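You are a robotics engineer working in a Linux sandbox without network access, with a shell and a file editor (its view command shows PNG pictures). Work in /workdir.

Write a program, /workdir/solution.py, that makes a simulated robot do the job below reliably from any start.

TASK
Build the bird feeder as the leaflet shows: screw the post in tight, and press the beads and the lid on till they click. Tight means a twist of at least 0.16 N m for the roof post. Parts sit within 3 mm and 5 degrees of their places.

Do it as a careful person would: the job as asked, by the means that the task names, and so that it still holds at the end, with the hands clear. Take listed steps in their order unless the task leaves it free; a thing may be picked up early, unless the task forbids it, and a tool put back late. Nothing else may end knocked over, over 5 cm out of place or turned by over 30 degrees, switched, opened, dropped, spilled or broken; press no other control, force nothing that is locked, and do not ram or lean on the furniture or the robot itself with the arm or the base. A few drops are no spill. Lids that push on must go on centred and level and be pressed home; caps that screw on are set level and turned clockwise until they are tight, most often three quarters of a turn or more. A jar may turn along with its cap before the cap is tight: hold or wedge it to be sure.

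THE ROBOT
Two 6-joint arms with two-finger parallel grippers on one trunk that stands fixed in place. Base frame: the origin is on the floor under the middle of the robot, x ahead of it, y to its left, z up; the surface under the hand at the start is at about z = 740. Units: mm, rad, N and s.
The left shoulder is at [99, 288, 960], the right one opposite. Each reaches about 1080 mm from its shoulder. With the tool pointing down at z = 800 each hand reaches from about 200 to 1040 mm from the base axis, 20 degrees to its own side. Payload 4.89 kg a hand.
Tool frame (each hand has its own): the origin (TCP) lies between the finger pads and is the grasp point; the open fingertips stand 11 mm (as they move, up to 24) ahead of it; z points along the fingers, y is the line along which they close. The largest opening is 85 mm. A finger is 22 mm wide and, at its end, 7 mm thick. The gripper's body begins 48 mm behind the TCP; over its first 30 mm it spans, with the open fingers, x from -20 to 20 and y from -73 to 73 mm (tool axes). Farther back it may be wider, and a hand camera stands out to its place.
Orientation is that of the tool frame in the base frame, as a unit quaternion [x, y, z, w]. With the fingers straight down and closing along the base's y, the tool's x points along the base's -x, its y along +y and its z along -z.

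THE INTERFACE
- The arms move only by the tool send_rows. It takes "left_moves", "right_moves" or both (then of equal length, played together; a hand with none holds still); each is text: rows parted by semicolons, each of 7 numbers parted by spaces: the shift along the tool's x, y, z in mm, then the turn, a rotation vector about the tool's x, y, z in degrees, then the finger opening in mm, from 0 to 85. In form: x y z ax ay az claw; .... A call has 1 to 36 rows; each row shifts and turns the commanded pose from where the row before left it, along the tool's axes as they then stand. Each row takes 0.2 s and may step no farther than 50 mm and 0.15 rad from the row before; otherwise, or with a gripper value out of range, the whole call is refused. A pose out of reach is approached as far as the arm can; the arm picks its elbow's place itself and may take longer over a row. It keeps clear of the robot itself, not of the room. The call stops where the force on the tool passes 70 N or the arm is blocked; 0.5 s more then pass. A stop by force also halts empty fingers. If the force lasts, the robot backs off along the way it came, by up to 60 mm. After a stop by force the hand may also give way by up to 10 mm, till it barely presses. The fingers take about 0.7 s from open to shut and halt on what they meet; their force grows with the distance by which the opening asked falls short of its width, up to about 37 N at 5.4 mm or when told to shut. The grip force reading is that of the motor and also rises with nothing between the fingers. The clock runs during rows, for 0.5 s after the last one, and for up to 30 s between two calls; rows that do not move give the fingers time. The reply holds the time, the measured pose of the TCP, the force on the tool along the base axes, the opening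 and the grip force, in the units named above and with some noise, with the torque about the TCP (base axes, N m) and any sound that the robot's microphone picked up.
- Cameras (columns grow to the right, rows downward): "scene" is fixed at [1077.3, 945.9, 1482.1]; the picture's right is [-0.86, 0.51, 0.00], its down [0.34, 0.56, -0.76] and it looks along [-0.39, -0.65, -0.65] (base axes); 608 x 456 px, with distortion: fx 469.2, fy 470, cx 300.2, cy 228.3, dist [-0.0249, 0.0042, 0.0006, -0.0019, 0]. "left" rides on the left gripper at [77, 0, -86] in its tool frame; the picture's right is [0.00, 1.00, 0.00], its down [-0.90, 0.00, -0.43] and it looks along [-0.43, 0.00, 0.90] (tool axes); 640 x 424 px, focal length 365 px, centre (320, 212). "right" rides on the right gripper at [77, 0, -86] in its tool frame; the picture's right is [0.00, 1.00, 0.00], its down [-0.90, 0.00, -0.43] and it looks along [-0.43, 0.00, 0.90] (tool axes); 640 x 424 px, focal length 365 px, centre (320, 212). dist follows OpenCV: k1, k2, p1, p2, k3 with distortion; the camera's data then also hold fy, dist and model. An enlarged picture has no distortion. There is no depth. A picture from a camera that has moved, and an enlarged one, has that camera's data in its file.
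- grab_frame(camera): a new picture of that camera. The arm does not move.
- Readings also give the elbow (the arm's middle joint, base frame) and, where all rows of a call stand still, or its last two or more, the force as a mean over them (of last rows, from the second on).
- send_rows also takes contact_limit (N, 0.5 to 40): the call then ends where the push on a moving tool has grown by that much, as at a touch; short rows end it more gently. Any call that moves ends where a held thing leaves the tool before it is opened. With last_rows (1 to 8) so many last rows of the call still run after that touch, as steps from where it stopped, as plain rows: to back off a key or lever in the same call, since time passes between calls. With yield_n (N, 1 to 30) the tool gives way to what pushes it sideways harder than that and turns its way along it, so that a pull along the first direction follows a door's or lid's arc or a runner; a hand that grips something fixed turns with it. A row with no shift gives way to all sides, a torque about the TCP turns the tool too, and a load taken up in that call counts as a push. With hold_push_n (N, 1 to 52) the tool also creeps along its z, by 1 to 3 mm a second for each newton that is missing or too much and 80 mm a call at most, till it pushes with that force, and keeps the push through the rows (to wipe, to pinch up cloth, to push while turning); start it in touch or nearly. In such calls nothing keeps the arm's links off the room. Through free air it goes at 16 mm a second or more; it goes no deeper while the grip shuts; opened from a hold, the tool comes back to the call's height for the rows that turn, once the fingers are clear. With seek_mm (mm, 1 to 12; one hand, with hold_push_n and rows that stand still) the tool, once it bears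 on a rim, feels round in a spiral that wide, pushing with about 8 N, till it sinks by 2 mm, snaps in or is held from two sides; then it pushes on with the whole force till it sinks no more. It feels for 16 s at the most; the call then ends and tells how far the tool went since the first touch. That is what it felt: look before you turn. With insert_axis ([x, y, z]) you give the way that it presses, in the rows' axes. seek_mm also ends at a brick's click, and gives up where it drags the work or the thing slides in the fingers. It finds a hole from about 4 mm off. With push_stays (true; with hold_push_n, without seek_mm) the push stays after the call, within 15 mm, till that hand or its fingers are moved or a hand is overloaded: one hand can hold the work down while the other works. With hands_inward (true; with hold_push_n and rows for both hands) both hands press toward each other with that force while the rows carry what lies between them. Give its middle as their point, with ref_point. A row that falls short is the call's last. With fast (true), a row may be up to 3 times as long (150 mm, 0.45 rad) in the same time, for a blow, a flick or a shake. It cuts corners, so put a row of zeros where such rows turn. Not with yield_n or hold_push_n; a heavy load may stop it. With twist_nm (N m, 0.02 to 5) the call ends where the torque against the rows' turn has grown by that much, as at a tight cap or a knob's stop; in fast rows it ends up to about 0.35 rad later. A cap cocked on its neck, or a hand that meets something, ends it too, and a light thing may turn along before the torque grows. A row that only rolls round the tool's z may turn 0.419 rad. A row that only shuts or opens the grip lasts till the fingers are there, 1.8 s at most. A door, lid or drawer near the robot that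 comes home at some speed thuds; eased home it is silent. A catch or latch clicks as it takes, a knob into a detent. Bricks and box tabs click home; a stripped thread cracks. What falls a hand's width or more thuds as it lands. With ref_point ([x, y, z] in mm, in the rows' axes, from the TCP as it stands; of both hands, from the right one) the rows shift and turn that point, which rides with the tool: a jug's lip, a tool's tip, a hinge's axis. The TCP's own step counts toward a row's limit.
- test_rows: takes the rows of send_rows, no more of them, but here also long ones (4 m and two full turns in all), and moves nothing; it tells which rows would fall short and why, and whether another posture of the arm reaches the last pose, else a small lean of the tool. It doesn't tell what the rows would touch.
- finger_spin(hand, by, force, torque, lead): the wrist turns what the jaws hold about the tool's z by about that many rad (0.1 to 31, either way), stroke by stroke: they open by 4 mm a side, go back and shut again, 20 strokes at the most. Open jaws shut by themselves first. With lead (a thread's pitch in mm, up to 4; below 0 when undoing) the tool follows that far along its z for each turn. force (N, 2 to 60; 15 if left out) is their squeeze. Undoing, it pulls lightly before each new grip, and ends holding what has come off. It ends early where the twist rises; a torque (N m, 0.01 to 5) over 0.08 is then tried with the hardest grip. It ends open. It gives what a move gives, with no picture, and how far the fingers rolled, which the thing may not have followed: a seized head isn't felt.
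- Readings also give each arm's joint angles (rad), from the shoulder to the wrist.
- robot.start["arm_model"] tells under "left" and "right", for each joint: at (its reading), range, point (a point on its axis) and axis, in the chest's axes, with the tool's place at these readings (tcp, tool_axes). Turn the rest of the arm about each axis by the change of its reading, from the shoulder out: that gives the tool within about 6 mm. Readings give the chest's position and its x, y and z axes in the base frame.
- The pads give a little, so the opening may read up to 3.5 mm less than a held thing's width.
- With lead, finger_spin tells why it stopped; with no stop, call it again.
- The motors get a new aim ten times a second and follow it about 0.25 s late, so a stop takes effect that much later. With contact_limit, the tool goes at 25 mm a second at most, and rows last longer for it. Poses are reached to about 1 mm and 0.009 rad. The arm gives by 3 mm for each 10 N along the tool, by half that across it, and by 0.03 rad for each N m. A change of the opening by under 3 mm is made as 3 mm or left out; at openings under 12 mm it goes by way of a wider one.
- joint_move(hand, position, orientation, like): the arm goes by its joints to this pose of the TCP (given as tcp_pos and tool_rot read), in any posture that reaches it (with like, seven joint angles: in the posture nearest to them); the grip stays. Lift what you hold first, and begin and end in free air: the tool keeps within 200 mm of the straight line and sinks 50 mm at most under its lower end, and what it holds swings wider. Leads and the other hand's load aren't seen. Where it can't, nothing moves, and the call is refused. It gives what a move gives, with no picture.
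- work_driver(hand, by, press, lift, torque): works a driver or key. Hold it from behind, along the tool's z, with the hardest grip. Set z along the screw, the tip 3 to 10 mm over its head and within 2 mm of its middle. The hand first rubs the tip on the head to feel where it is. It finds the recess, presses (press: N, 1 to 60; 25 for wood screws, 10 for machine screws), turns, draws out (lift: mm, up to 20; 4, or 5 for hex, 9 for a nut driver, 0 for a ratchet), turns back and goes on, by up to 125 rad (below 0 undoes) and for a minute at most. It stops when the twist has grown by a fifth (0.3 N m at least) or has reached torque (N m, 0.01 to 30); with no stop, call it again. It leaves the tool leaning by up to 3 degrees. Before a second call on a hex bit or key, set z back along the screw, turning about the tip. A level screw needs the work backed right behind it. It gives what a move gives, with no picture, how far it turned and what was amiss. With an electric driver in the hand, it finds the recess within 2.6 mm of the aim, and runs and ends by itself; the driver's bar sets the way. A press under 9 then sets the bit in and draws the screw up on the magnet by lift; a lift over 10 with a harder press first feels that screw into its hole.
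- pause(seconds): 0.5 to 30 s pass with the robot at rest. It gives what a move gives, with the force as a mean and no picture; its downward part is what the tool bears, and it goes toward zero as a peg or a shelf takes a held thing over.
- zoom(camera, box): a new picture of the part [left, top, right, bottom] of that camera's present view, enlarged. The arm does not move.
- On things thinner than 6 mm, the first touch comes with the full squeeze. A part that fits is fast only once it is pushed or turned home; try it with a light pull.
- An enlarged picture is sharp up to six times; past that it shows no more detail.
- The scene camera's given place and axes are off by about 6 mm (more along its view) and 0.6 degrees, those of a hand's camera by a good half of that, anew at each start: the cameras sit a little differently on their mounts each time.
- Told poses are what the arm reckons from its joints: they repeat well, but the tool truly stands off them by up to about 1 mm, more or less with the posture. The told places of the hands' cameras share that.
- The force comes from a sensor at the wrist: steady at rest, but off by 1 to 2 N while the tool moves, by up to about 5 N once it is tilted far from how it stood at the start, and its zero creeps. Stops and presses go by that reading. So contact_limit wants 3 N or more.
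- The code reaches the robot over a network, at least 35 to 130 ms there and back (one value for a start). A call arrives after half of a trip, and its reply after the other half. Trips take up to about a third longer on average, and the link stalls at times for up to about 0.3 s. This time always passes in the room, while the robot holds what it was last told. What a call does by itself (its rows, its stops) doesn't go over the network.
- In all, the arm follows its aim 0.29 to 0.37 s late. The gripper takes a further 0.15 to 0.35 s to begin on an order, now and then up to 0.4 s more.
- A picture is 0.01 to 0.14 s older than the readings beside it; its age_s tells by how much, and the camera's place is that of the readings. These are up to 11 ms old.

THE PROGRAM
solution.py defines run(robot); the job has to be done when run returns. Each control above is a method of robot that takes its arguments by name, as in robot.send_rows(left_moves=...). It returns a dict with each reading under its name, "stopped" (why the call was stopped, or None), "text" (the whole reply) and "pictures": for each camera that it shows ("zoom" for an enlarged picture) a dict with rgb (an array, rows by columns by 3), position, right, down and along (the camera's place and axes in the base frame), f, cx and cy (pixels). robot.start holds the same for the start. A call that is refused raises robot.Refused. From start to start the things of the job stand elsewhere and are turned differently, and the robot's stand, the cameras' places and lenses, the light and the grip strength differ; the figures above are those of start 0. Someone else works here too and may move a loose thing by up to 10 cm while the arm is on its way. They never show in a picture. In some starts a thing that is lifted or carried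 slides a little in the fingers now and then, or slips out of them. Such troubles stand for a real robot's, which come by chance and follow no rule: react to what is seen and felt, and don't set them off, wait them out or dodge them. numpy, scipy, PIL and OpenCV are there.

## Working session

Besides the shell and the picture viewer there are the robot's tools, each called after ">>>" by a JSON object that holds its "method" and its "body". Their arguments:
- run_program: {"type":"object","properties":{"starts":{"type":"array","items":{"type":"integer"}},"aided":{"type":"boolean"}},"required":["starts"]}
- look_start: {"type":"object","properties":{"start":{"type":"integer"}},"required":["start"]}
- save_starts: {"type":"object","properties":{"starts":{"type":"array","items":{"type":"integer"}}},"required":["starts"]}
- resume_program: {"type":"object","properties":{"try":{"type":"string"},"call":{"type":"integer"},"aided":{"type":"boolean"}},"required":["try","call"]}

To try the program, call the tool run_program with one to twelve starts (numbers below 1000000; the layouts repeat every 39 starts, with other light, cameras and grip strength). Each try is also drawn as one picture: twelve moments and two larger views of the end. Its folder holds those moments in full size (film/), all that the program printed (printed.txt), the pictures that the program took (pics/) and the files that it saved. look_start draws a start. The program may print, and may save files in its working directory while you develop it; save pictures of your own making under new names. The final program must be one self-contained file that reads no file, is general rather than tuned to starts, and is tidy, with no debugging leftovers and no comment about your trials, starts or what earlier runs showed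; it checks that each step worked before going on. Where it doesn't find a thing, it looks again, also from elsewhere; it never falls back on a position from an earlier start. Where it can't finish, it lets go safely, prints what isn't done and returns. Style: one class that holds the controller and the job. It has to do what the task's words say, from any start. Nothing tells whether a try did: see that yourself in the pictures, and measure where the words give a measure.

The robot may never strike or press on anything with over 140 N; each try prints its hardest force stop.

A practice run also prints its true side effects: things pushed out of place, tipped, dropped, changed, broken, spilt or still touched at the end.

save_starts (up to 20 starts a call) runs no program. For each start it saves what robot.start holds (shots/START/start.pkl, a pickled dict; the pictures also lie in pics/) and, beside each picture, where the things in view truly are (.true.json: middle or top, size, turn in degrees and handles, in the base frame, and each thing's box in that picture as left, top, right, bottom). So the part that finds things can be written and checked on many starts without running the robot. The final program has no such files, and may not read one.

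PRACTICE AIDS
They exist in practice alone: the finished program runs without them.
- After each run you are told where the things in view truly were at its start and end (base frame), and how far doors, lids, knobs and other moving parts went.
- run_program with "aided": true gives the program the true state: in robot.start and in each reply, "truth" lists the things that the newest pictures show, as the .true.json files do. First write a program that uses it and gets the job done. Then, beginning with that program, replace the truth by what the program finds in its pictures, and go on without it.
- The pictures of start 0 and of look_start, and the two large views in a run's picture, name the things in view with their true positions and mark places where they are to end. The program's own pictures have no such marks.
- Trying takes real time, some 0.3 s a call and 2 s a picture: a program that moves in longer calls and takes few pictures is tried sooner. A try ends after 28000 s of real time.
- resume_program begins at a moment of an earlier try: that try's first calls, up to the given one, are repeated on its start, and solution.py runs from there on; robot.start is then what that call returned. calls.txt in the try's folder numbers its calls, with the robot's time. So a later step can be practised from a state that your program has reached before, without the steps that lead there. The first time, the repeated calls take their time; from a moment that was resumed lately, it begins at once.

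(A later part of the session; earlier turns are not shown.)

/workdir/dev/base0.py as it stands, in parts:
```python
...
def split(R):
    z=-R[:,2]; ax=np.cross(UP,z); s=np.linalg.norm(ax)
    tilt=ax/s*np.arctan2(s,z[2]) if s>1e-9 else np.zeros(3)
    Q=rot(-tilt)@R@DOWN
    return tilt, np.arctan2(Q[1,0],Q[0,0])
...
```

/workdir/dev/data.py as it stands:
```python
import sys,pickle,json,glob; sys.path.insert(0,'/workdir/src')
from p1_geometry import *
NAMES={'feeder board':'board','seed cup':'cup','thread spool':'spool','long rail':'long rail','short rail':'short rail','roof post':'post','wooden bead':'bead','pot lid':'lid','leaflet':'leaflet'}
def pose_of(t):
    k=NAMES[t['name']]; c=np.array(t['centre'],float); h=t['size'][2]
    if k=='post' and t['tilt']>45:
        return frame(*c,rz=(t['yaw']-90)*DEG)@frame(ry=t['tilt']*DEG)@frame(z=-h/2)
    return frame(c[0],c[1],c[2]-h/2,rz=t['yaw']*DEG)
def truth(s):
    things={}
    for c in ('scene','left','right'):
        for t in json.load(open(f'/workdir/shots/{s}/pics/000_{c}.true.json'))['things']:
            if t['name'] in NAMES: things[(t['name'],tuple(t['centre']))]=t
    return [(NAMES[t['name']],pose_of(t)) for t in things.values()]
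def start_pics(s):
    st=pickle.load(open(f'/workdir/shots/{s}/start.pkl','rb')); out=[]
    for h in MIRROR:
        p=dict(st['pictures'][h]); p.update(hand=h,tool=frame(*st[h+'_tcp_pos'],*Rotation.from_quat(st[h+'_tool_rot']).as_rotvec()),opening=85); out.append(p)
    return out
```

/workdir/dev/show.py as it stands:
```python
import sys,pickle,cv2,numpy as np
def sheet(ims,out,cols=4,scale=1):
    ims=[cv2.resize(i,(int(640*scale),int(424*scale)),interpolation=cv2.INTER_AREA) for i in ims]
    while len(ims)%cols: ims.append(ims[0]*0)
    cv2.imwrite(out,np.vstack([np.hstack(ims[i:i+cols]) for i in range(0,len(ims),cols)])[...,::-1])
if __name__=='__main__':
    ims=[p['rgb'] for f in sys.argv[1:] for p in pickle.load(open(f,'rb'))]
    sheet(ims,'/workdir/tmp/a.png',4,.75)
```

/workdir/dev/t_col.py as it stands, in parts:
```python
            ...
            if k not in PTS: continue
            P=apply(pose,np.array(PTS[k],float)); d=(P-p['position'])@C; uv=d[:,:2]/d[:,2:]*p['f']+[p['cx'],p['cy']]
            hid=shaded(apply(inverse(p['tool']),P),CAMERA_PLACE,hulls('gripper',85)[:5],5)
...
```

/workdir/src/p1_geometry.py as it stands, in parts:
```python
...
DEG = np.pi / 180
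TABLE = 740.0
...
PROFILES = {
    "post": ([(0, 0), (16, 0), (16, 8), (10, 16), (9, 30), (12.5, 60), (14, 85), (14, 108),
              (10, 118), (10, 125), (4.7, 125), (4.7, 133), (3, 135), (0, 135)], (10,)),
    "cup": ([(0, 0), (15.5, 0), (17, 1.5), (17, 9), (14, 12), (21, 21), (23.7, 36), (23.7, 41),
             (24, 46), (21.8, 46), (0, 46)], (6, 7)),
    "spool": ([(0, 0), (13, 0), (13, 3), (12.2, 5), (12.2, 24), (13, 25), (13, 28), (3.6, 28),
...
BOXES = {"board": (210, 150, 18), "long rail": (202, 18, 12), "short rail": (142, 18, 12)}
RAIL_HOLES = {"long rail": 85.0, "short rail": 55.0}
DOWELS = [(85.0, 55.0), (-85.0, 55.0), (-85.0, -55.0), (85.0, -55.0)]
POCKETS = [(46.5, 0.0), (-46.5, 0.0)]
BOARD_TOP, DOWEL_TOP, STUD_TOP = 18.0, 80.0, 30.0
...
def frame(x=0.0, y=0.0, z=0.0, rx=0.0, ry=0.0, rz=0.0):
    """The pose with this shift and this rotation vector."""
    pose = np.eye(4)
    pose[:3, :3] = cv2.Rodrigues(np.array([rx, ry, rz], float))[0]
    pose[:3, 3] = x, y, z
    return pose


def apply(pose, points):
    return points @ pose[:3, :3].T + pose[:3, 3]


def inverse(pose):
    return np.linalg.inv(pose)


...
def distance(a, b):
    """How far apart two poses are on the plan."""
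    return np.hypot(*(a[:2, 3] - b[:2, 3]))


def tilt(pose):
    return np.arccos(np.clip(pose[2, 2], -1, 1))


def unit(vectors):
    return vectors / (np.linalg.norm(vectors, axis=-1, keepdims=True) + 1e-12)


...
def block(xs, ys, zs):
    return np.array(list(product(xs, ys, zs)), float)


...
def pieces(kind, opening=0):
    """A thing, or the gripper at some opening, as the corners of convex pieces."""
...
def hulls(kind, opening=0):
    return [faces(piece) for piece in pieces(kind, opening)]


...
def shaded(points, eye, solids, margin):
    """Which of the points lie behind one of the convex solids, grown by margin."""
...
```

```bash
cd /workdir/src && cat > p2_vision.py <<'EOF'


# ---------------------------------------------------------------- pictures

# Hue (degrees) and saturation of each part, once the table has been balanced to grey.
COLOURS = {"post": (-20, 13, 0.4, 1), "bead": (39, 68, 0.4, 1), "board": (14, 39, 0.14, 0.7),
           "spool": (14, 42, 0.12, 0.7), "cup": (20, 48, 0.15, 0.7), "lid": (180, 215, 0.1, 0.65),
           "short rail": (210, 240, 0.25, 1), "long rail": (-60, 300, 0, 0.2)}


def white_balance(rgb):
    """The colour of the pale surfaces in a picture."""
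    pixels = cv2.blur(rgb, (5, 5)).reshape(-1, 3) + 1.0
    bright = pixels.max(1)
    pale = pixels[(pixels.min(1) > 0.75 * bright) & (bright > 80) & (bright < 245)]
    return np.median(pale / pale.mean(1, keepdims=True), 0) if len(pale) > 500 else np.ones(3)


def make_view(picture, tool, opening, white, mount):
    """A picture with its camera's pose and what the searches below need of it."""
    told = np.eye(4)
    axes = np.column_stack([picture["right"], picture["down"], picture["along"]])
    told[:3] = np.column_stack([Rotation.from_matrix(axes).as_matrix(), picture["position"]])
    rgb = cv2.GaussianBlur((picture["rgb"] / white).astype(np.float32), (0, 0), 0.8)
    hue, saturation, _ = cv2.split(cv2.cvtColor(rgb / 255, cv2.COLOR_RGB2HSV))
    view = SimpleNamespace(rgb=rgb, hue=(hue + 60) % 360 - 60, saturation=saturation, slopes={},
                           told=told, told_focal=picture["f"], tool=tool, opening=int(opening),
                           centre=np.array([picture["cx"], picture["cy"]]) - 0.5)
    return remount(view, mount)


def remount(view, mount):
    """The view with its camera's shift, turn and focal length corrected."""
    camera = view.told @ frame(*mount[:6])
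    return SimpleNamespace(**{**vars(view), "camera": camera, "eye": camera[:3, 3],
                              "focal": view.told_focal * (1 + mount[6])})


def project(view, points):
    local = (points - view.eye) @ view.camera[:3, :3]
    return view.centre + view.focal * local[..., :2] / np.maximum(local[..., 2:], 1)


def sight(view, pixels):
    flat = (np.asarray(pixels, float) - view.centre) / view.focal
    return np.concatenate([flat, np.ones_like(flat[..., :1])], -1) @ view.camera[:3, :3].T


def on_level(view, pixels, height):
    """Where the pixels lie if they show something this high over the table."""
    rays = sight(view, pixels)
    return view.eye + rays * (TABLE + height - view.eye[2]) / np.minimum(rays[..., 2:], -0.05)


def pixel_size(view, point):
    return max((point - view.eye) @ view.camera[:3, 2], 20) / view.focal


def sample(image, pixels):
    grid = pixels.astype(np.float32)
    return cv2.remap(image, grid[..., 0], grid[..., 1], cv2.INTER_LINEAR,
                     borderMode=cv2.BORDER_REPLICATE)


def visible(view, points, others):
    """Which points are in the picture and behind neither the fingers nor the other things."""
    pixels = project(view, points)
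    seen = ((pixels > 4) & (pixels < np.array(view.rgb.shape[1::-1]) - 5)).all(1)
    solids = [(view.tool, hulls("gripper", view.opening)[:5])]
    for pose, planes in solids + [(other.pose, hulls(other.kind)) for other in others]:
        if seen.any():
            back = inverse(pose)
            seen[seen] = ~shaded(apply(back, points[seen]), apply(back, view.eye), planes, 1.5)
    return seen


def coloured(view, kind):
    first, last, least, most = COLOURS[kind]
    return ((view.hue >= first) & (view.hue <= last) & (view.saturation >= least)
            & (view.saturation <= most) & (view.rgb.max(2) > 30))


# ---------------------------------------------------------------- outlines and how they fit

def ring(x, y, z, radius, count):
    angles = np.arange(count) * 2 * np.pi / count
    out = np.column_stack([np.cos(angles), np.sin(angles), 0 * angles])
    return np.hstack([[x, y, z] + radius * out, np.cross([0, 0, 1], out)])


def edge(start, end, count):
    start, end = np.array(start, float), np.array(end, float)
    points = start + np.outer((np.arange(count) + 0.5) / count, end - start)
    return np.hstack([points, np.tile(unit(end - start), (count, 1))])


def turned_outline(profile, rings, eye):
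    """The rings and the silhouette of a turned shape as seen from eye."""
    profile = np.array(profile, float)
    steps = np.diff(profile, axis=0)
    normals = unit(steps[:, ::-1] * [1, -1])
    spacing = np.sqrt(profile.max()) / 3
    lines = []
    for i, (radius, z) in enumerate(profile[1:-1], 1):
        circle = ring(0, 0, z, radius, int(np.clip(2 * np.pi * radius / spacing, 12, 90)))
        towards = (eye - circle[:, :3])
        local = np.column_stack([(towards[:, :2] * circle[:, :2]).sum(1) / radius, towards[:, 2]])
        below, above = local @ normals[i - 1] > 0, local @ normals[i] > 0
        lines.append(circle[below | above if i in rings else below ^ above])
    reach, bearing = np.hypot(*eye[:2]) + 1e-6, np.arctan2(eye[1], eye[0])
    for start, step, normal in zip(profile, steps, normals):
        level = normal[0] * start[0] - normal[1] * (eye[2] - start[1])
        if abs(level) < abs(normal[0]) * reach:
            for angle in bearing + np.array([1, -1]) * np.arccos(level / (normal[0] * reach)):
                ends = [(r * np.cos(angle), r * np.sin(angle), z) for r, z in (start, start + step)]
                lines.append(edge(*ends, int(np.hypot(*step) / spacing) + 1))
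    lines = np.vstack(lines)
    rays = lines[:, None, :3] + unit(eye - lines[:, None, :3]) * np.geomspace(1, 150, 40)[:, None]
    body = np.interp(rays[..., 2], profile[:, 1], profile[:, 0], 0, 0)
    return lines[~(np.hypot(rays[..., 0], rays[..., 1]) < body - 0.15).any(1)]


def outline(kind, eye):
    """Points and directions, a row each, along the edges that a thing shows from eye."""
    if kind in PROFILES:
        return turned_outline(*PROFILES[kind], eye)
    length, width, height = BOXES[kind]
    corners = [(x * length / 2, y * width / 2, height) for x, y in np.sign(DOWELS)]
    count = (30, 24) if kind == "board" else (30, 8)
    lines = [edge(corners[i], corners[(i + 1) % 4], count[i % 2]) for i in range(4)]
    if kind != "board":
        return np.vstack(lines + [ring(x * RAIL_HOLES[kind], 0, height, 4, 16) for x in (1, -1)])
    lines += [ring(*pocket, height, 18, 24) for pocket in POCKETS]
    for dowel in DOWELS:
        side = unit(np.cross([0, 0, 1], eye - [*dowel, 0])) * 3
        lines += [edge([*dowel, height + 3] + s, [*dowel, DOWEL_TOP - 3] + s, 12)
                  for s in (side, -side)]
    return np.vstack(lines)


def lines_in(view, kind, pose, others):
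    """The part of a thing's outline that the view shows, and how large a share that is."""
    lines = outline(kind, apply(inverse(pose), view.eye))
    seen = visible(view, apply(pose, lines[:, :3]), others)
    return lines[seen], seen.mean()


def trace(view, lines, poses):
    """The pixels of the lines and their normals in the picture, for one pose or many."""
    turns, shifts = np.swapaxes(poses[..., :3, :3], -1, -2), poses[..., None, :3, 3]
    pixels = project(view, lines[:, :3] @ turns + shifts)
    along = unit(project(view, (lines[:, :3] + 0.1 * lines[:, 3:]) @ turns + shifts) - pixels)
    return pixels, along[..., ::-1] * [1, -1]


def support(view, lines, poses, blur=1.0):
    """For each pose, how well (0 to 1) the picture's edges run along the lines."""
    if blur not in view.slopes:
        smooth = cv2.GaussianBlur(np.log(view.rgb + 15), (0, 0), 0.7 * blur)
        gx, gy = (cv2.Sobel(smooth, -1, *order, scale=blur / 8) for order in ((1, 0), (0, 1)))
        view.slopes[blur] = np.dstack([(g * h).sum(2) for g, h in ((gx, gx), (gx, gy), (gy, gy))])
    pixels, normals = trace(view, lines, poses)
    xx, xy, yy = np.moveaxis(sample(view.slopes[blur], pixels), -1, 0)
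    nx, ny = np.moveaxis(normals, -1, 0)
    across = np.maximum(xx * nx * nx + 2 * xy * nx * ny + yy * ny * ny, 0)
    along = np.sqrt(np.maximum(xx + yy - across, 0))
    strength = np.maximum(np.sqrt(across) - 2 * along, 0)
    return (strength / (strength + along + 0.02)).mean(-1)


def nearest_edges(view, lines, pose, reach):
    """The strongest edge across each line, within reach pixels."""
    pixels, normals = trace(view, lines, pose)
    steps = np.arange(-reach - 1, reach + 1.1, 0.5)
    probes = pixels[:, None] + steps[:, None] * normals[:, None]
    sideways = normals[:, None, ::-1] * [1, -1]
    profile = sum(sample(view.rgb, probes + k * sideways) for k in (-1, 0, 1)) / 3
    slope, steps = np.linalg.norm(profile[:, 2:] - profile[:, :-2], axis=2), steps[1:-1]
    best = (slope * (1 - 0.5 * (steps / reach) ** 2))[:, 1:-1].argmax(1) + 1
    before, peak, after = (slope[np.arange(len(best)), best + k] for k in (-1, 0, 1))
    offset = steps[best] + 0.25 * (before - after) / np.minimum(before - 2 * peak + after, -1e-6)
    good = (peak >= before) & (peak >= after) & (peak > 4)
    return lines[good, :3], (pixels + offset[:, None] * normals)[good], normals[good]


def shifted(pose, pivot, change):
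    """The pose after a shift and a turn that are given in the pivot's frame."""
    return pivot @ frame(*change) @ inverse(pivot) @ pose


def sweep(view, kind, pose, pivot, spread, others):
    """The best pose on ever finer grids that start out as wide as spread."""
    spread = np.array(spread, float)
    while True:
        lines = lines_in(view, kind, pose, others)[0]
        if len(lines) < 12:
            return pose
        lines = lines[::len(lines) // 150 + 1]
        lever = np.linalg.norm(apply(inverse(pivot) @ pose, lines[:, :3]), axis=1).mean()
        width = spread * np.repeat([1, lever], 3) / pixel_size(view, pose[:3, 3])
        step = max(1.0, width.max() / (9 if np.count_nonzero(spread) < 3 else 5))
        counts = np.round(width / step).astype(int)
        grid = np.array(list(product(*(np.arange(-n, n + 1) / max(n, 1) for n in counts))))
        changes = np.tile(np.eye(4), (len(grid), 1, 1))
        changes[:, :3, 3] = (grid * spread)[:, :3]
        changes[:, :3, :3] = Rotation.from_rotvec((grid * spread)[:, 3:]).as_matrix()
        poses = pivot @ changes @ inverse(pivot) @ pose
        scores = support(view, lines, poses, float(np.round(step)))
        pose = poses[(scores * (1 - 0.04 * (grid**2).sum(1))).argmax()]
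        if step < 1.5:
            return pose
        spread *= np.minimum(1.5 * step / (width + 1e-9), 1)


def refine(views, kind, pose, pivot, doubt, others, reaches=(3, 2), mount=None):
    """Fits a thing's outline to the views. doubt gives the freedom of each of the pose's six
    numbers and, with mount, that of the camera's seven too. Returns both."""
    doubt = np.array(doubt, float)
    free = np.flatnonzero(doubt)

    def unpack(values):
        change = np.zeros(len(doubt))
        change[free] = values * doubt[free]
        moved = views if mount is None else [remount(view, mount + change[6:]) for view in views]
        return shifted(pose, pivot, change[:6]), moved, change[6:]

    def misses(values):
        place, moved, _ = unpack(values)
        return np.concatenate([((project(view, apply(place, points)) - pixels) * normals).sum(1)
                               for view, (points, pixels, normals) in zip(moved, edges)])

    values = np.zeros(len(free))
    for reach in reaches:
        place, moved, _ = unpack(values)
        shown = [lines_in(view, kind, place, others)[0] for view in moved]
        edges = [nearest_edges(view, lines, place, reach) if len(lines) else
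                 (np.zeros((0, 3)), np.zeros((0, 2)), np.zeros((0, 2)))
                 for view, lines in zip(moved, shown)]
        for _ in range(5):
            miss = misses(values)
            slopes = np.column_stack([misses(values + nudge) - miss
                                      for nudge in 1e-4 * np.eye(len(free))]) / 1e-4
            weighted = slopes.T * 0.3 / (1 + (4 * miss / reach) ** 2)
            values = values - np.linalg.solve(weighted @ slopes + np.eye(len(free)),
                                              weighted @ miss + values)
    place, _, change = unpack(values)
    return place, None if mount is None else mount + change


def judge(view, kind, pose, others):
    """How much of a thing the view should show at this pose, and how well it does (0 to 1)."""
    lines, share = lines_in(view, kind, pose, others)
    if len(lines) < 12:
        return 0.0, 0.0
    if kind in BOXES:
        length, width, height = BOXES[kind]
        spots = block(np.linspace(-0.3, 0.3, 9) * length, (-width / 5, width / 5), [height])
    else:
        radius, height = {"post": (4, 85), "cup": (13, 44), "spool": (8.5, 28), "bead": (5, 11),
                          "lid": (65, 12)}[kind]
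        spots = ring(0, 0, height, radius, 16)[:, :3]
    spots = apply(pose, spots)
    spots = spots[visible(view, spots, [other for other in others if other.kind != "board"])]
    tint = 1.0
    if len(spots) > 3:
        u, v = project(view, spots).round().astype(int).T
        tint = min(coloured(view, kind)[v, u].mean() / 0.5, 1)
    return share, support(view, lines, pose[None])[0] * tint


def locate(view, kind, pose, slack, others):
    """The pose of a thing that rests within slack mm of where it is thought to be."""
    pivot = frame(*apply(pose, np.array([0, 0, height_of(kind) / 2])))
    swivel = 0.0 if kind in PROFILES and tilt(pose) < 0.5 else min(slack / 70, 0.15)
    if kind != "post" and kind in PROFILES:
        swivel *= 3
    pose = sweep(view, kind, pose, pivot, [slack, slack, 0, 0, 0, swivel], others)
    pivot = frame(*apply(pose, np.array([0, 0, height_of(kind) / 2])))
    return refine([view], kind, pose, pivot, [4, 4, 0, 0, 0, swivel], others)[0]


# ---------------------------------------------------------------- finding things

def height_of(kind):
    return BOXES[kind][2] if kind in BOXES else PROFILES[kind][0][-1][1]


def lying(kind, x, y, heading):
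    """A turned part on its side, its middle over x, y and its top towards heading."""
    radius = max(r for r, _ in PROFILES[kind][0]) if kind != "post" else 14.6
    slope = 1.3 * DEG if kind == "post" else 0.0
    return (frame(x, y, TABLE + radius, rz=heading) @ frame(ry=np.pi / 2 + slope)
            @ frame(z=-height_of(kind) / 2))


def patches(view, kind, height, least):
    """The patches of a part's colour, as (middle, heading, length, width, border) at a height."""
    mask = cv2.morphologyEx(coloured(view, kind).astype(np.uint8), cv2.MORPH_OPEN,
                            np.ones((7, 7) if kind == "board" else (3, 3)))
    for contour in cv2.findContours(mask, cv2.RETR_LIST, cv2.CHAIN_APPROX_NONE)[0]:
        border = on_level(view, contour[:, 0], height)[:, :2].astype(np.float32)
        if cv2.contourArea(border) > least and cv2.contourArea(contour, True) < 0:
            middle, size, angle = cv2.minAreaRect(border)
            heading = (angle + 90 * (size[1] > size[0])) * DEG
            yield np.array(middle), heading, max(size), min(size), border


def peaks(image, size, least):
    rows, cols = np.nonzero((image > least) & (image >= cv2.dilate(image, np.ones((size, size)))))
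    order = np.argsort(-image[rows, cols])[:80]
    return np.column_stack([cols, rows])[order]


def guesses(view):
    """Rough (kind, poses, slack) of what in a view looks like a part on the table."""
    def flat(middle, heading=0.0):
        return frame(middle[0], middle[1], TABLE, rz=heading)

    for middle, heading, length, width, _ in patches(view, "board", 18, 14000):
        if length < 290 and width < 220:
            yield "board", [flat(middle, heading + turn) for turn in (0, np.pi / 2)], 35
    for middle, _, length, _, _ in patches(view, "lid", 10, 5000):
        if length < 210:
            yield "lid", [flat(middle)], 45
    for middle, heading, length, _, border in patches(view, "post", 14, 600):
        if length < 400:
            foot = border[np.linalg.norm(border - view.eye[:2], axis=1).argmin()]
            standing = flat(foot + 16 * unit(middle - foot))
            yield "post", [standing, lying("post", *middle, heading),
                           lying("post", *middle, heading + np.pi)], 15
    for middle, heading, length, width, _ in patches(view, "short rail", 10, 1200):
        if length < 165 and width < 40:
            along = np.array([np.cos(heading), np.sin(heading)]) * (142 - length) / 2
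            yield "short rail", [flat(middle + k * along, heading) for k in (1, -1)], 7
    for middle, _, length, width, _ in patches(view, "bead", 11, 130):
        if length < 48 and width < 32:
            yield "bead", [flat(middle)], 5
    scale = pixel_size(view, on_level(view, view.centre, 20))
    grey = np.log(view.rgb.max(2) + 15)
    size = int(8 / scale) * 2 + 1
    dark = cv2.morphologyEx(grey, cv2.MORPH_BLACKHAT, np.ones((size, size)))
    seeds = cv2.GaussianBlur(np.minimum(dark, 0.4) * coloured(view, "cup"), (0, 0), 11 / scale)
    for pixel in peaks(seeds, 2 * size + 1, 0.07)[:8]:
        yield "cup", [flat(on_level(view, pixel, 44))], 10
    spots = peaks(cv2.GaussianBlur(dark, (0, 0), 2 / scale), size, 0.25)
    holes = []
    for pixel in spots:
        for kind, height in (("spool", 28), ("long rail", 12)):
            place = on_level(view, pixel, height)
            around = project(view, ring(*place, 7.5, 12)[:, :3])[None]
            if ((sample(grey, around) > grey[pixel[1], pixel[0]] + 0.2).mean() > 0.9
                    and sample(coloured(view, kind).astype(np.float32), around).mean() > 0.55):
                if kind == "spool":
                    yield kind, [flat(place)], 4
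                else:
                    holes.append(place)
    for a, b in combinations(holes, 2):
        if abs(np.linalg.norm(b - a) - 2 * RAIL_HOLES["long rail"]) < 8:
            yield "long rail", [flat((a + b) / 2, np.arctan2(*(b - a)[1::-1]))], 3
EOF
cat > /workdir/dev/t_det.py <<'EOF'
import time
from data import *
exec(open('/workdir/src/p2_vision.py').read())
from show import sheet
def overlay(v,items):
    im=np.clip(v.rgb,0,255).astype(np.uint8).copy()
    for k,pose,col,txt in items:
        L=lines_in(v,k,pose,[])[0]
        for u in project(v,apply(pose,L[:,:3])): cv2.circle(im,(int(u[0]*16),int(u[1]*16)),8,col,-1,cv2.LINE_AA,4)
        u=project(v,pose[:3,3]); cv2.putText(im,txt,(int(u[0])+10,int(u[1])-10),0,.4,col,1)
    return im
if __name__=='__main__':
    good={};bad={};miss={};ims=[];t0=time.time();n=0
    for s in range(20):
        T=truth(s); pics=start_pics(s); W={p['hand']:white_balance(p['rgb']) for p in pics}
        for f in glob.glob(f'/workdir/runs/014_start{s}/pics.pkl'): pics+=pickle.load(open(f,'rb'))
        for ip,p in enumerate(pics):
            v=make_view(p,p['tool'],85,W[p['hand']],np.zeros(7)); items=[]; hit=set(); show=False; n+=1
            for k,poses,slack in guesses(v):
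                r=[(judge(v,k,q,[]),q) for q in (locate(v,k,q,slack,[]) for q in poses)]
                (share,sc),q=max(r,key=lambda a:a[0][1]*min(a[0][0],.6))
                if share<.5: continue
                ok=[i for i,(kk,t) in enumerate(T) if kk==k and distance(t,q)<11]
                if k=='lid' or (k=='bead' and not ok and sc>.45 and sum(kk==k for kk,_ in T)<4): ok=[-1]
                (good if ok else bad).setdefault(k,[]).append((round(sc,2),s,ip)); hit|=set(ok)
                items.append((k,q,(0,255,0) if ok else (255,0,255),'%s %.2f'%(k[:2],sc)))
                if (not ok and sc>.35) or (ok and sc<.3): show=True
            for i,(k,t) in enumerate(T):
                if i not in hit and k!='leaflet' and lines_in(v,k,t,[SimpleNamespace(kind=a,pose=b) for a,b in T if b is not t])[1]>.93:
                    miss.setdefault(k,[]).append((s,ip)); items.append((k,t,(255,0,0),'MISS')); show=True
            if show: ims.append(overlay(v,items)); cv2.putText(ims[-1],f'{s}/{ip}',(5,20),0,.7,(255,255,0),2)
    print('time/pic',(time.time()-t0)/n,len(ims))
    for k in good: print(k,len(good[k]),np.percentile([a[0] for a in good[k]],[0,5,20,50,90]).round(2),'bad',len(bad.get(k,[])),[(float(a),b,c) for a,b,c in sorted(bad.get(k,[]))[::-1][:4]],'miss',miss.get(k))
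    o=int(sys.argv[1]) if len(sys.argv)>1 else 0
    sheet(ims[o:o+9],'/workdir/tmp/a.png',3)
EOF
cd /workdir/dev; python3 t_det.py
```

```text
time/pic 1.519449790318807 34
board 47 [0.6  0.63 0.68 0.72 0.76] bad 11 [(0.21, 1, 6), (0.17, 6, 1), (0.15, 19, 1), (0.12, 3, 6)] miss None
lid 18 [0.19 0.2  0.62 0.65 0.71] bad 0 [] miss None
post 31 [0.46 0.48 0.55 0.61 0.71] bad 5 [(0.55, 4, 0), (0.54, 3, 7), (0.31, 3, 6), (0.31, 3, 2)] miss [(3, 7)]
bead 137 [0.27 0.43 0.48 0.59 0.69] bad 15 [(0.82, 8, 1), (0.8, 5, 1), (0.78, 2, 1), (0.77, 13, 8)] miss None
cup 55 [0.2  0.33 0.37 0.44 0.57] bad 335 [(0.43, 7, 0), (0.4, 9, 0), (0.33, 15, 0), (0.33, 13, 6)] miss [(3, 0), (7, 0), (9, 0), (13, 2), (16, 0), (19, 0)]
spool 112 [0.27 0.47 0.51 0.56 0.65] bad 359 [(0.3, 11, 0), (0.28, 16, 0), (0.28, 13, 4), (0.28, 2, 0)] miss [(1, 2), (1, 2), (1, 7), (14, 1), (14, 2), (14, 7), (14, 7), (14, 8)]
short rail 61 [0.59 0.62 0.69 0.74 0.77] bad 0 [] miss None
long rail 65 [0.5  0.54 0.72 0.79 0.85] bad 200 [(0.35, 1, 1), (0.34, 3, 4), (0.33, 7, 1), (0.33, 3, 8)] miss [(3, 1), (13, 2), (13, 8), (14, 8), (15, 1)]
```

View /workdir/tmp/a.png

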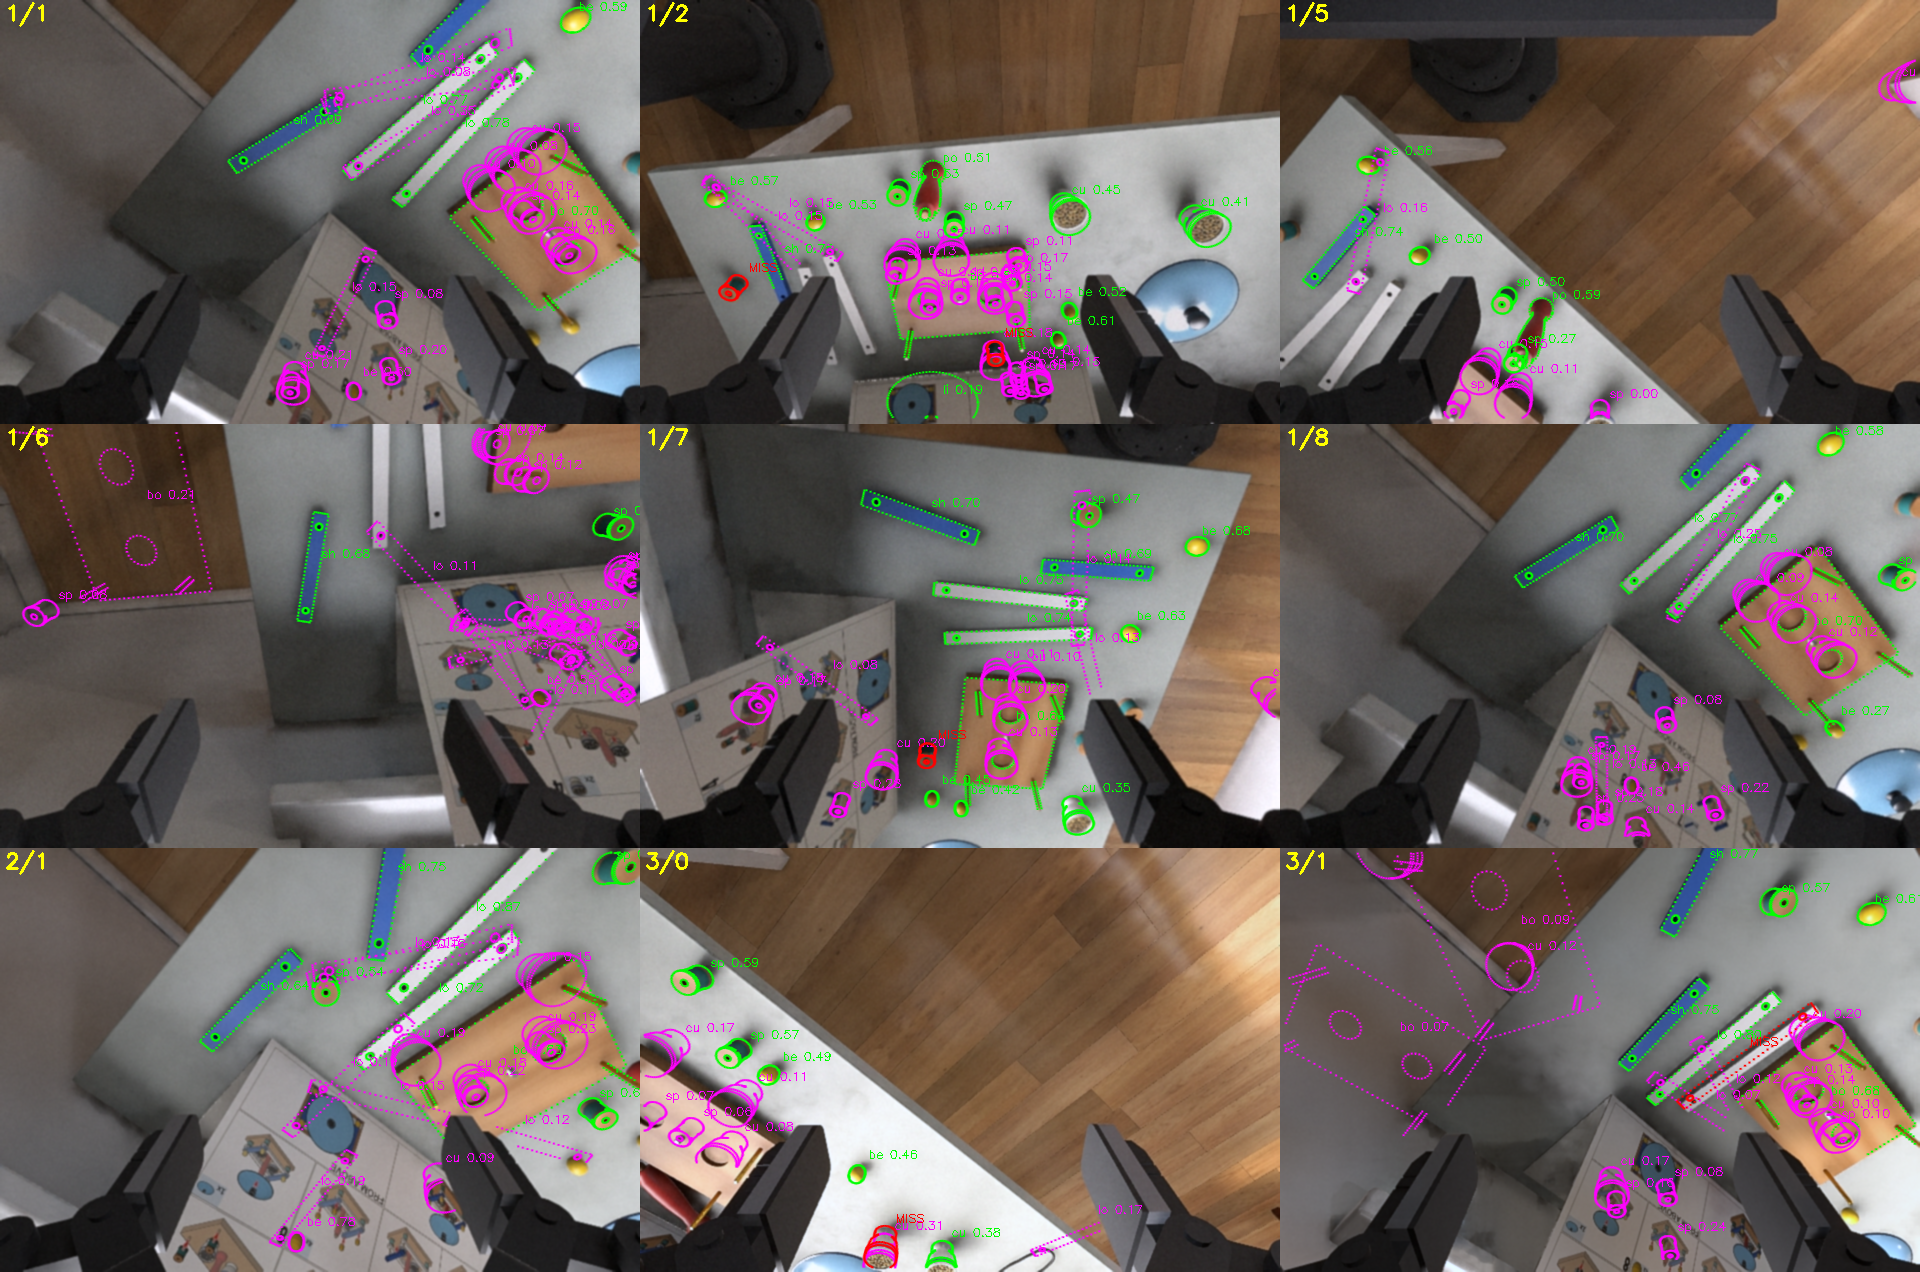

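```bash
cd /workdir/dev; cat > t_close.py <<'EOF'
from t_det import *
X=np.load('x7.npy')[:7]; mount=np.r_[X[:3],np.radians(X[3:6]),X[6]/100]
pics=pickle.load(open('../runs/007_start0/pics.pkl','rb'))
def T4(p): 
    t=np.eye(4); t[:3,3],t[:3,:3]=p['tool']; return t
ims=[]
for tag,k,pose in (('seed cup','cup',frame(821,440,740)),('lid','lid',frame(921.6,319.1,740))):
    for p in [p for p in pics if p['tag']==tag and p['f']>400][:2]:
        v=make_view(p,T4(p),85,np.ones(3),mount); q=locate(v,k,pose,5,[]); print(k,q[:3,3].round(1),judge(v,k,q,[]))
        ims.append(overlay(v,[(k,q,(255,0,255),'')]))
pics=pickle.load(open('../runs/008_start17/pics.pkl','rb'))
for i in (9,15):
    p=pics[i]; v=make_view(p,T4(p),p['opening'],np.ones(3),np.zeros(7)); im=p['rgb'].copy()
    for pc in pieces('gripper',int(p['opening']))[:5]:
        P=apply(v.tool,pc); P=P[(P-v.eye)@v.camera[:3,2]>5]
        cv2.polylines(im,[cv2.convexHull(project(v,P).astype(np.int32))],True,(255,0,255))
    ims.append(im)
sheet(ims,'../tmp/a.png',3)
EOF
python3 t_close.py
```

```text
cup [820.8 440.6 740. ] (np.float64(1.0), np.float64(0.6120715663720984))
cup [820.7 439.5 740. ] (np.float64(1.0), np.float64(0.6961610599618602))
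lid [920.9 319.6 740. ] (np.float64(0.924812030075188), np.float64(0.7489593845585222))
lid [919.9 318.3 740. ] (np.float64(0.8560606060606061), np.float64(0.8092683407700835))
```

View /workdir/tmp/a.png

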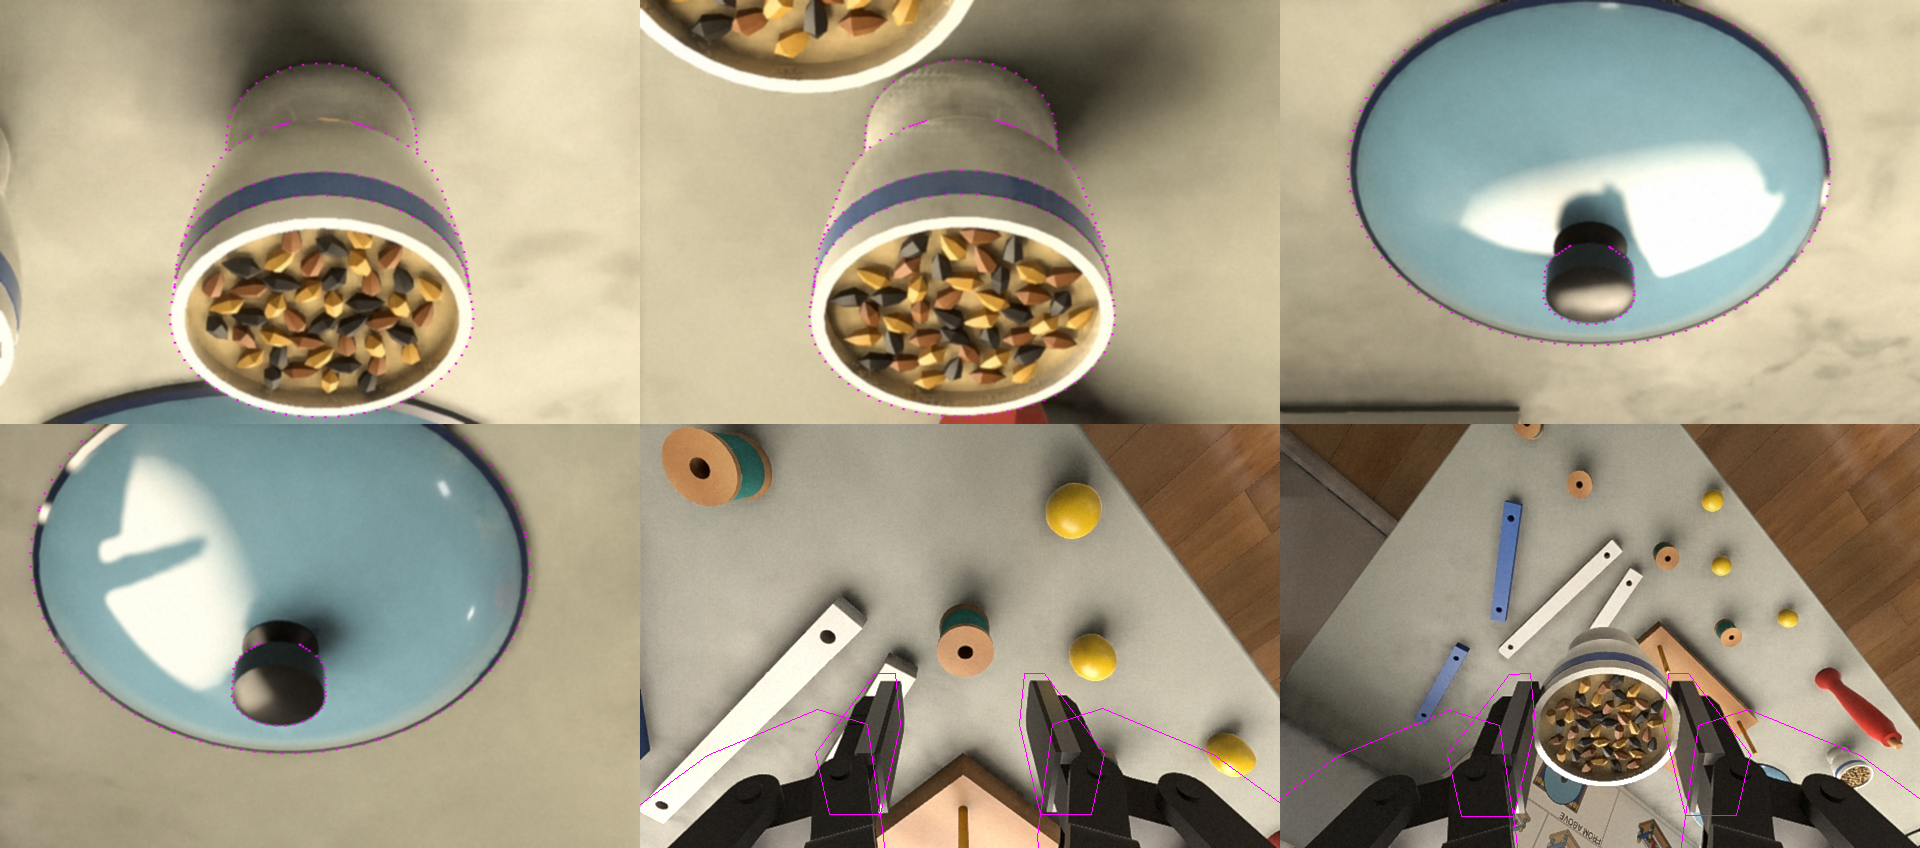

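```bash
cd /workdir/dev; cat > t_x.py <<'EOF'
from t_det import *
L=outline('cup',np.array([-150.,0,200])); print(np.unique(L[:,2].round(0),return_counts=True))
EOF
python3 t_x.py; cat m_lid.py | head -30
```

```text
(array([ 2.,  4., 21., 22., 24., 26., 28., 31., 33., 35., 36., 37., 38.,
       40., 41., 42., 44., 45., 46.]), array([24,  2, 23,  2,  2,  2,  2,  2,  2,  2, 30,  2,  2,  2, 30,  2,  2,
        2, 37]))
from m_lathe import *
import m_lathe
for p in pics:
    if p['tag']=='lid': print(p['f'])
ims=run('lid',[919,320,739],[(0,0),(81,0),(81,2),(79,3.5),(60,10),(30,18),(11,20),(7,25),(7,28),(13,32),(13,41),(9,46),(0,47)],(3,6),[(0,0),(3,0),(3,1),(3,1),(0,0),(0,0),(2,5),(0,3),(0,3),(2,5),(2,5),(2,5),(0,3)],(25,18,12,8,5,3,3))
# leaflet: SIFT between hand and scene views
sift=cv2.SIFT_create(contrastThreshold=0.01)
for s in (0,3,17,14):
    st=pickle.load(open(f'../shots/{s}/start.pkl','rb')); p=st['pictures']['scene']
    cv2.imwrite(f'../tmp/s{s}.png',cv2.resize(p['rgb'][...,::-1],None,fx=2,fy=2,interpolation=cv2.INTER_CUBIC))
sheet(ims,'../tmp/m1.png')
```

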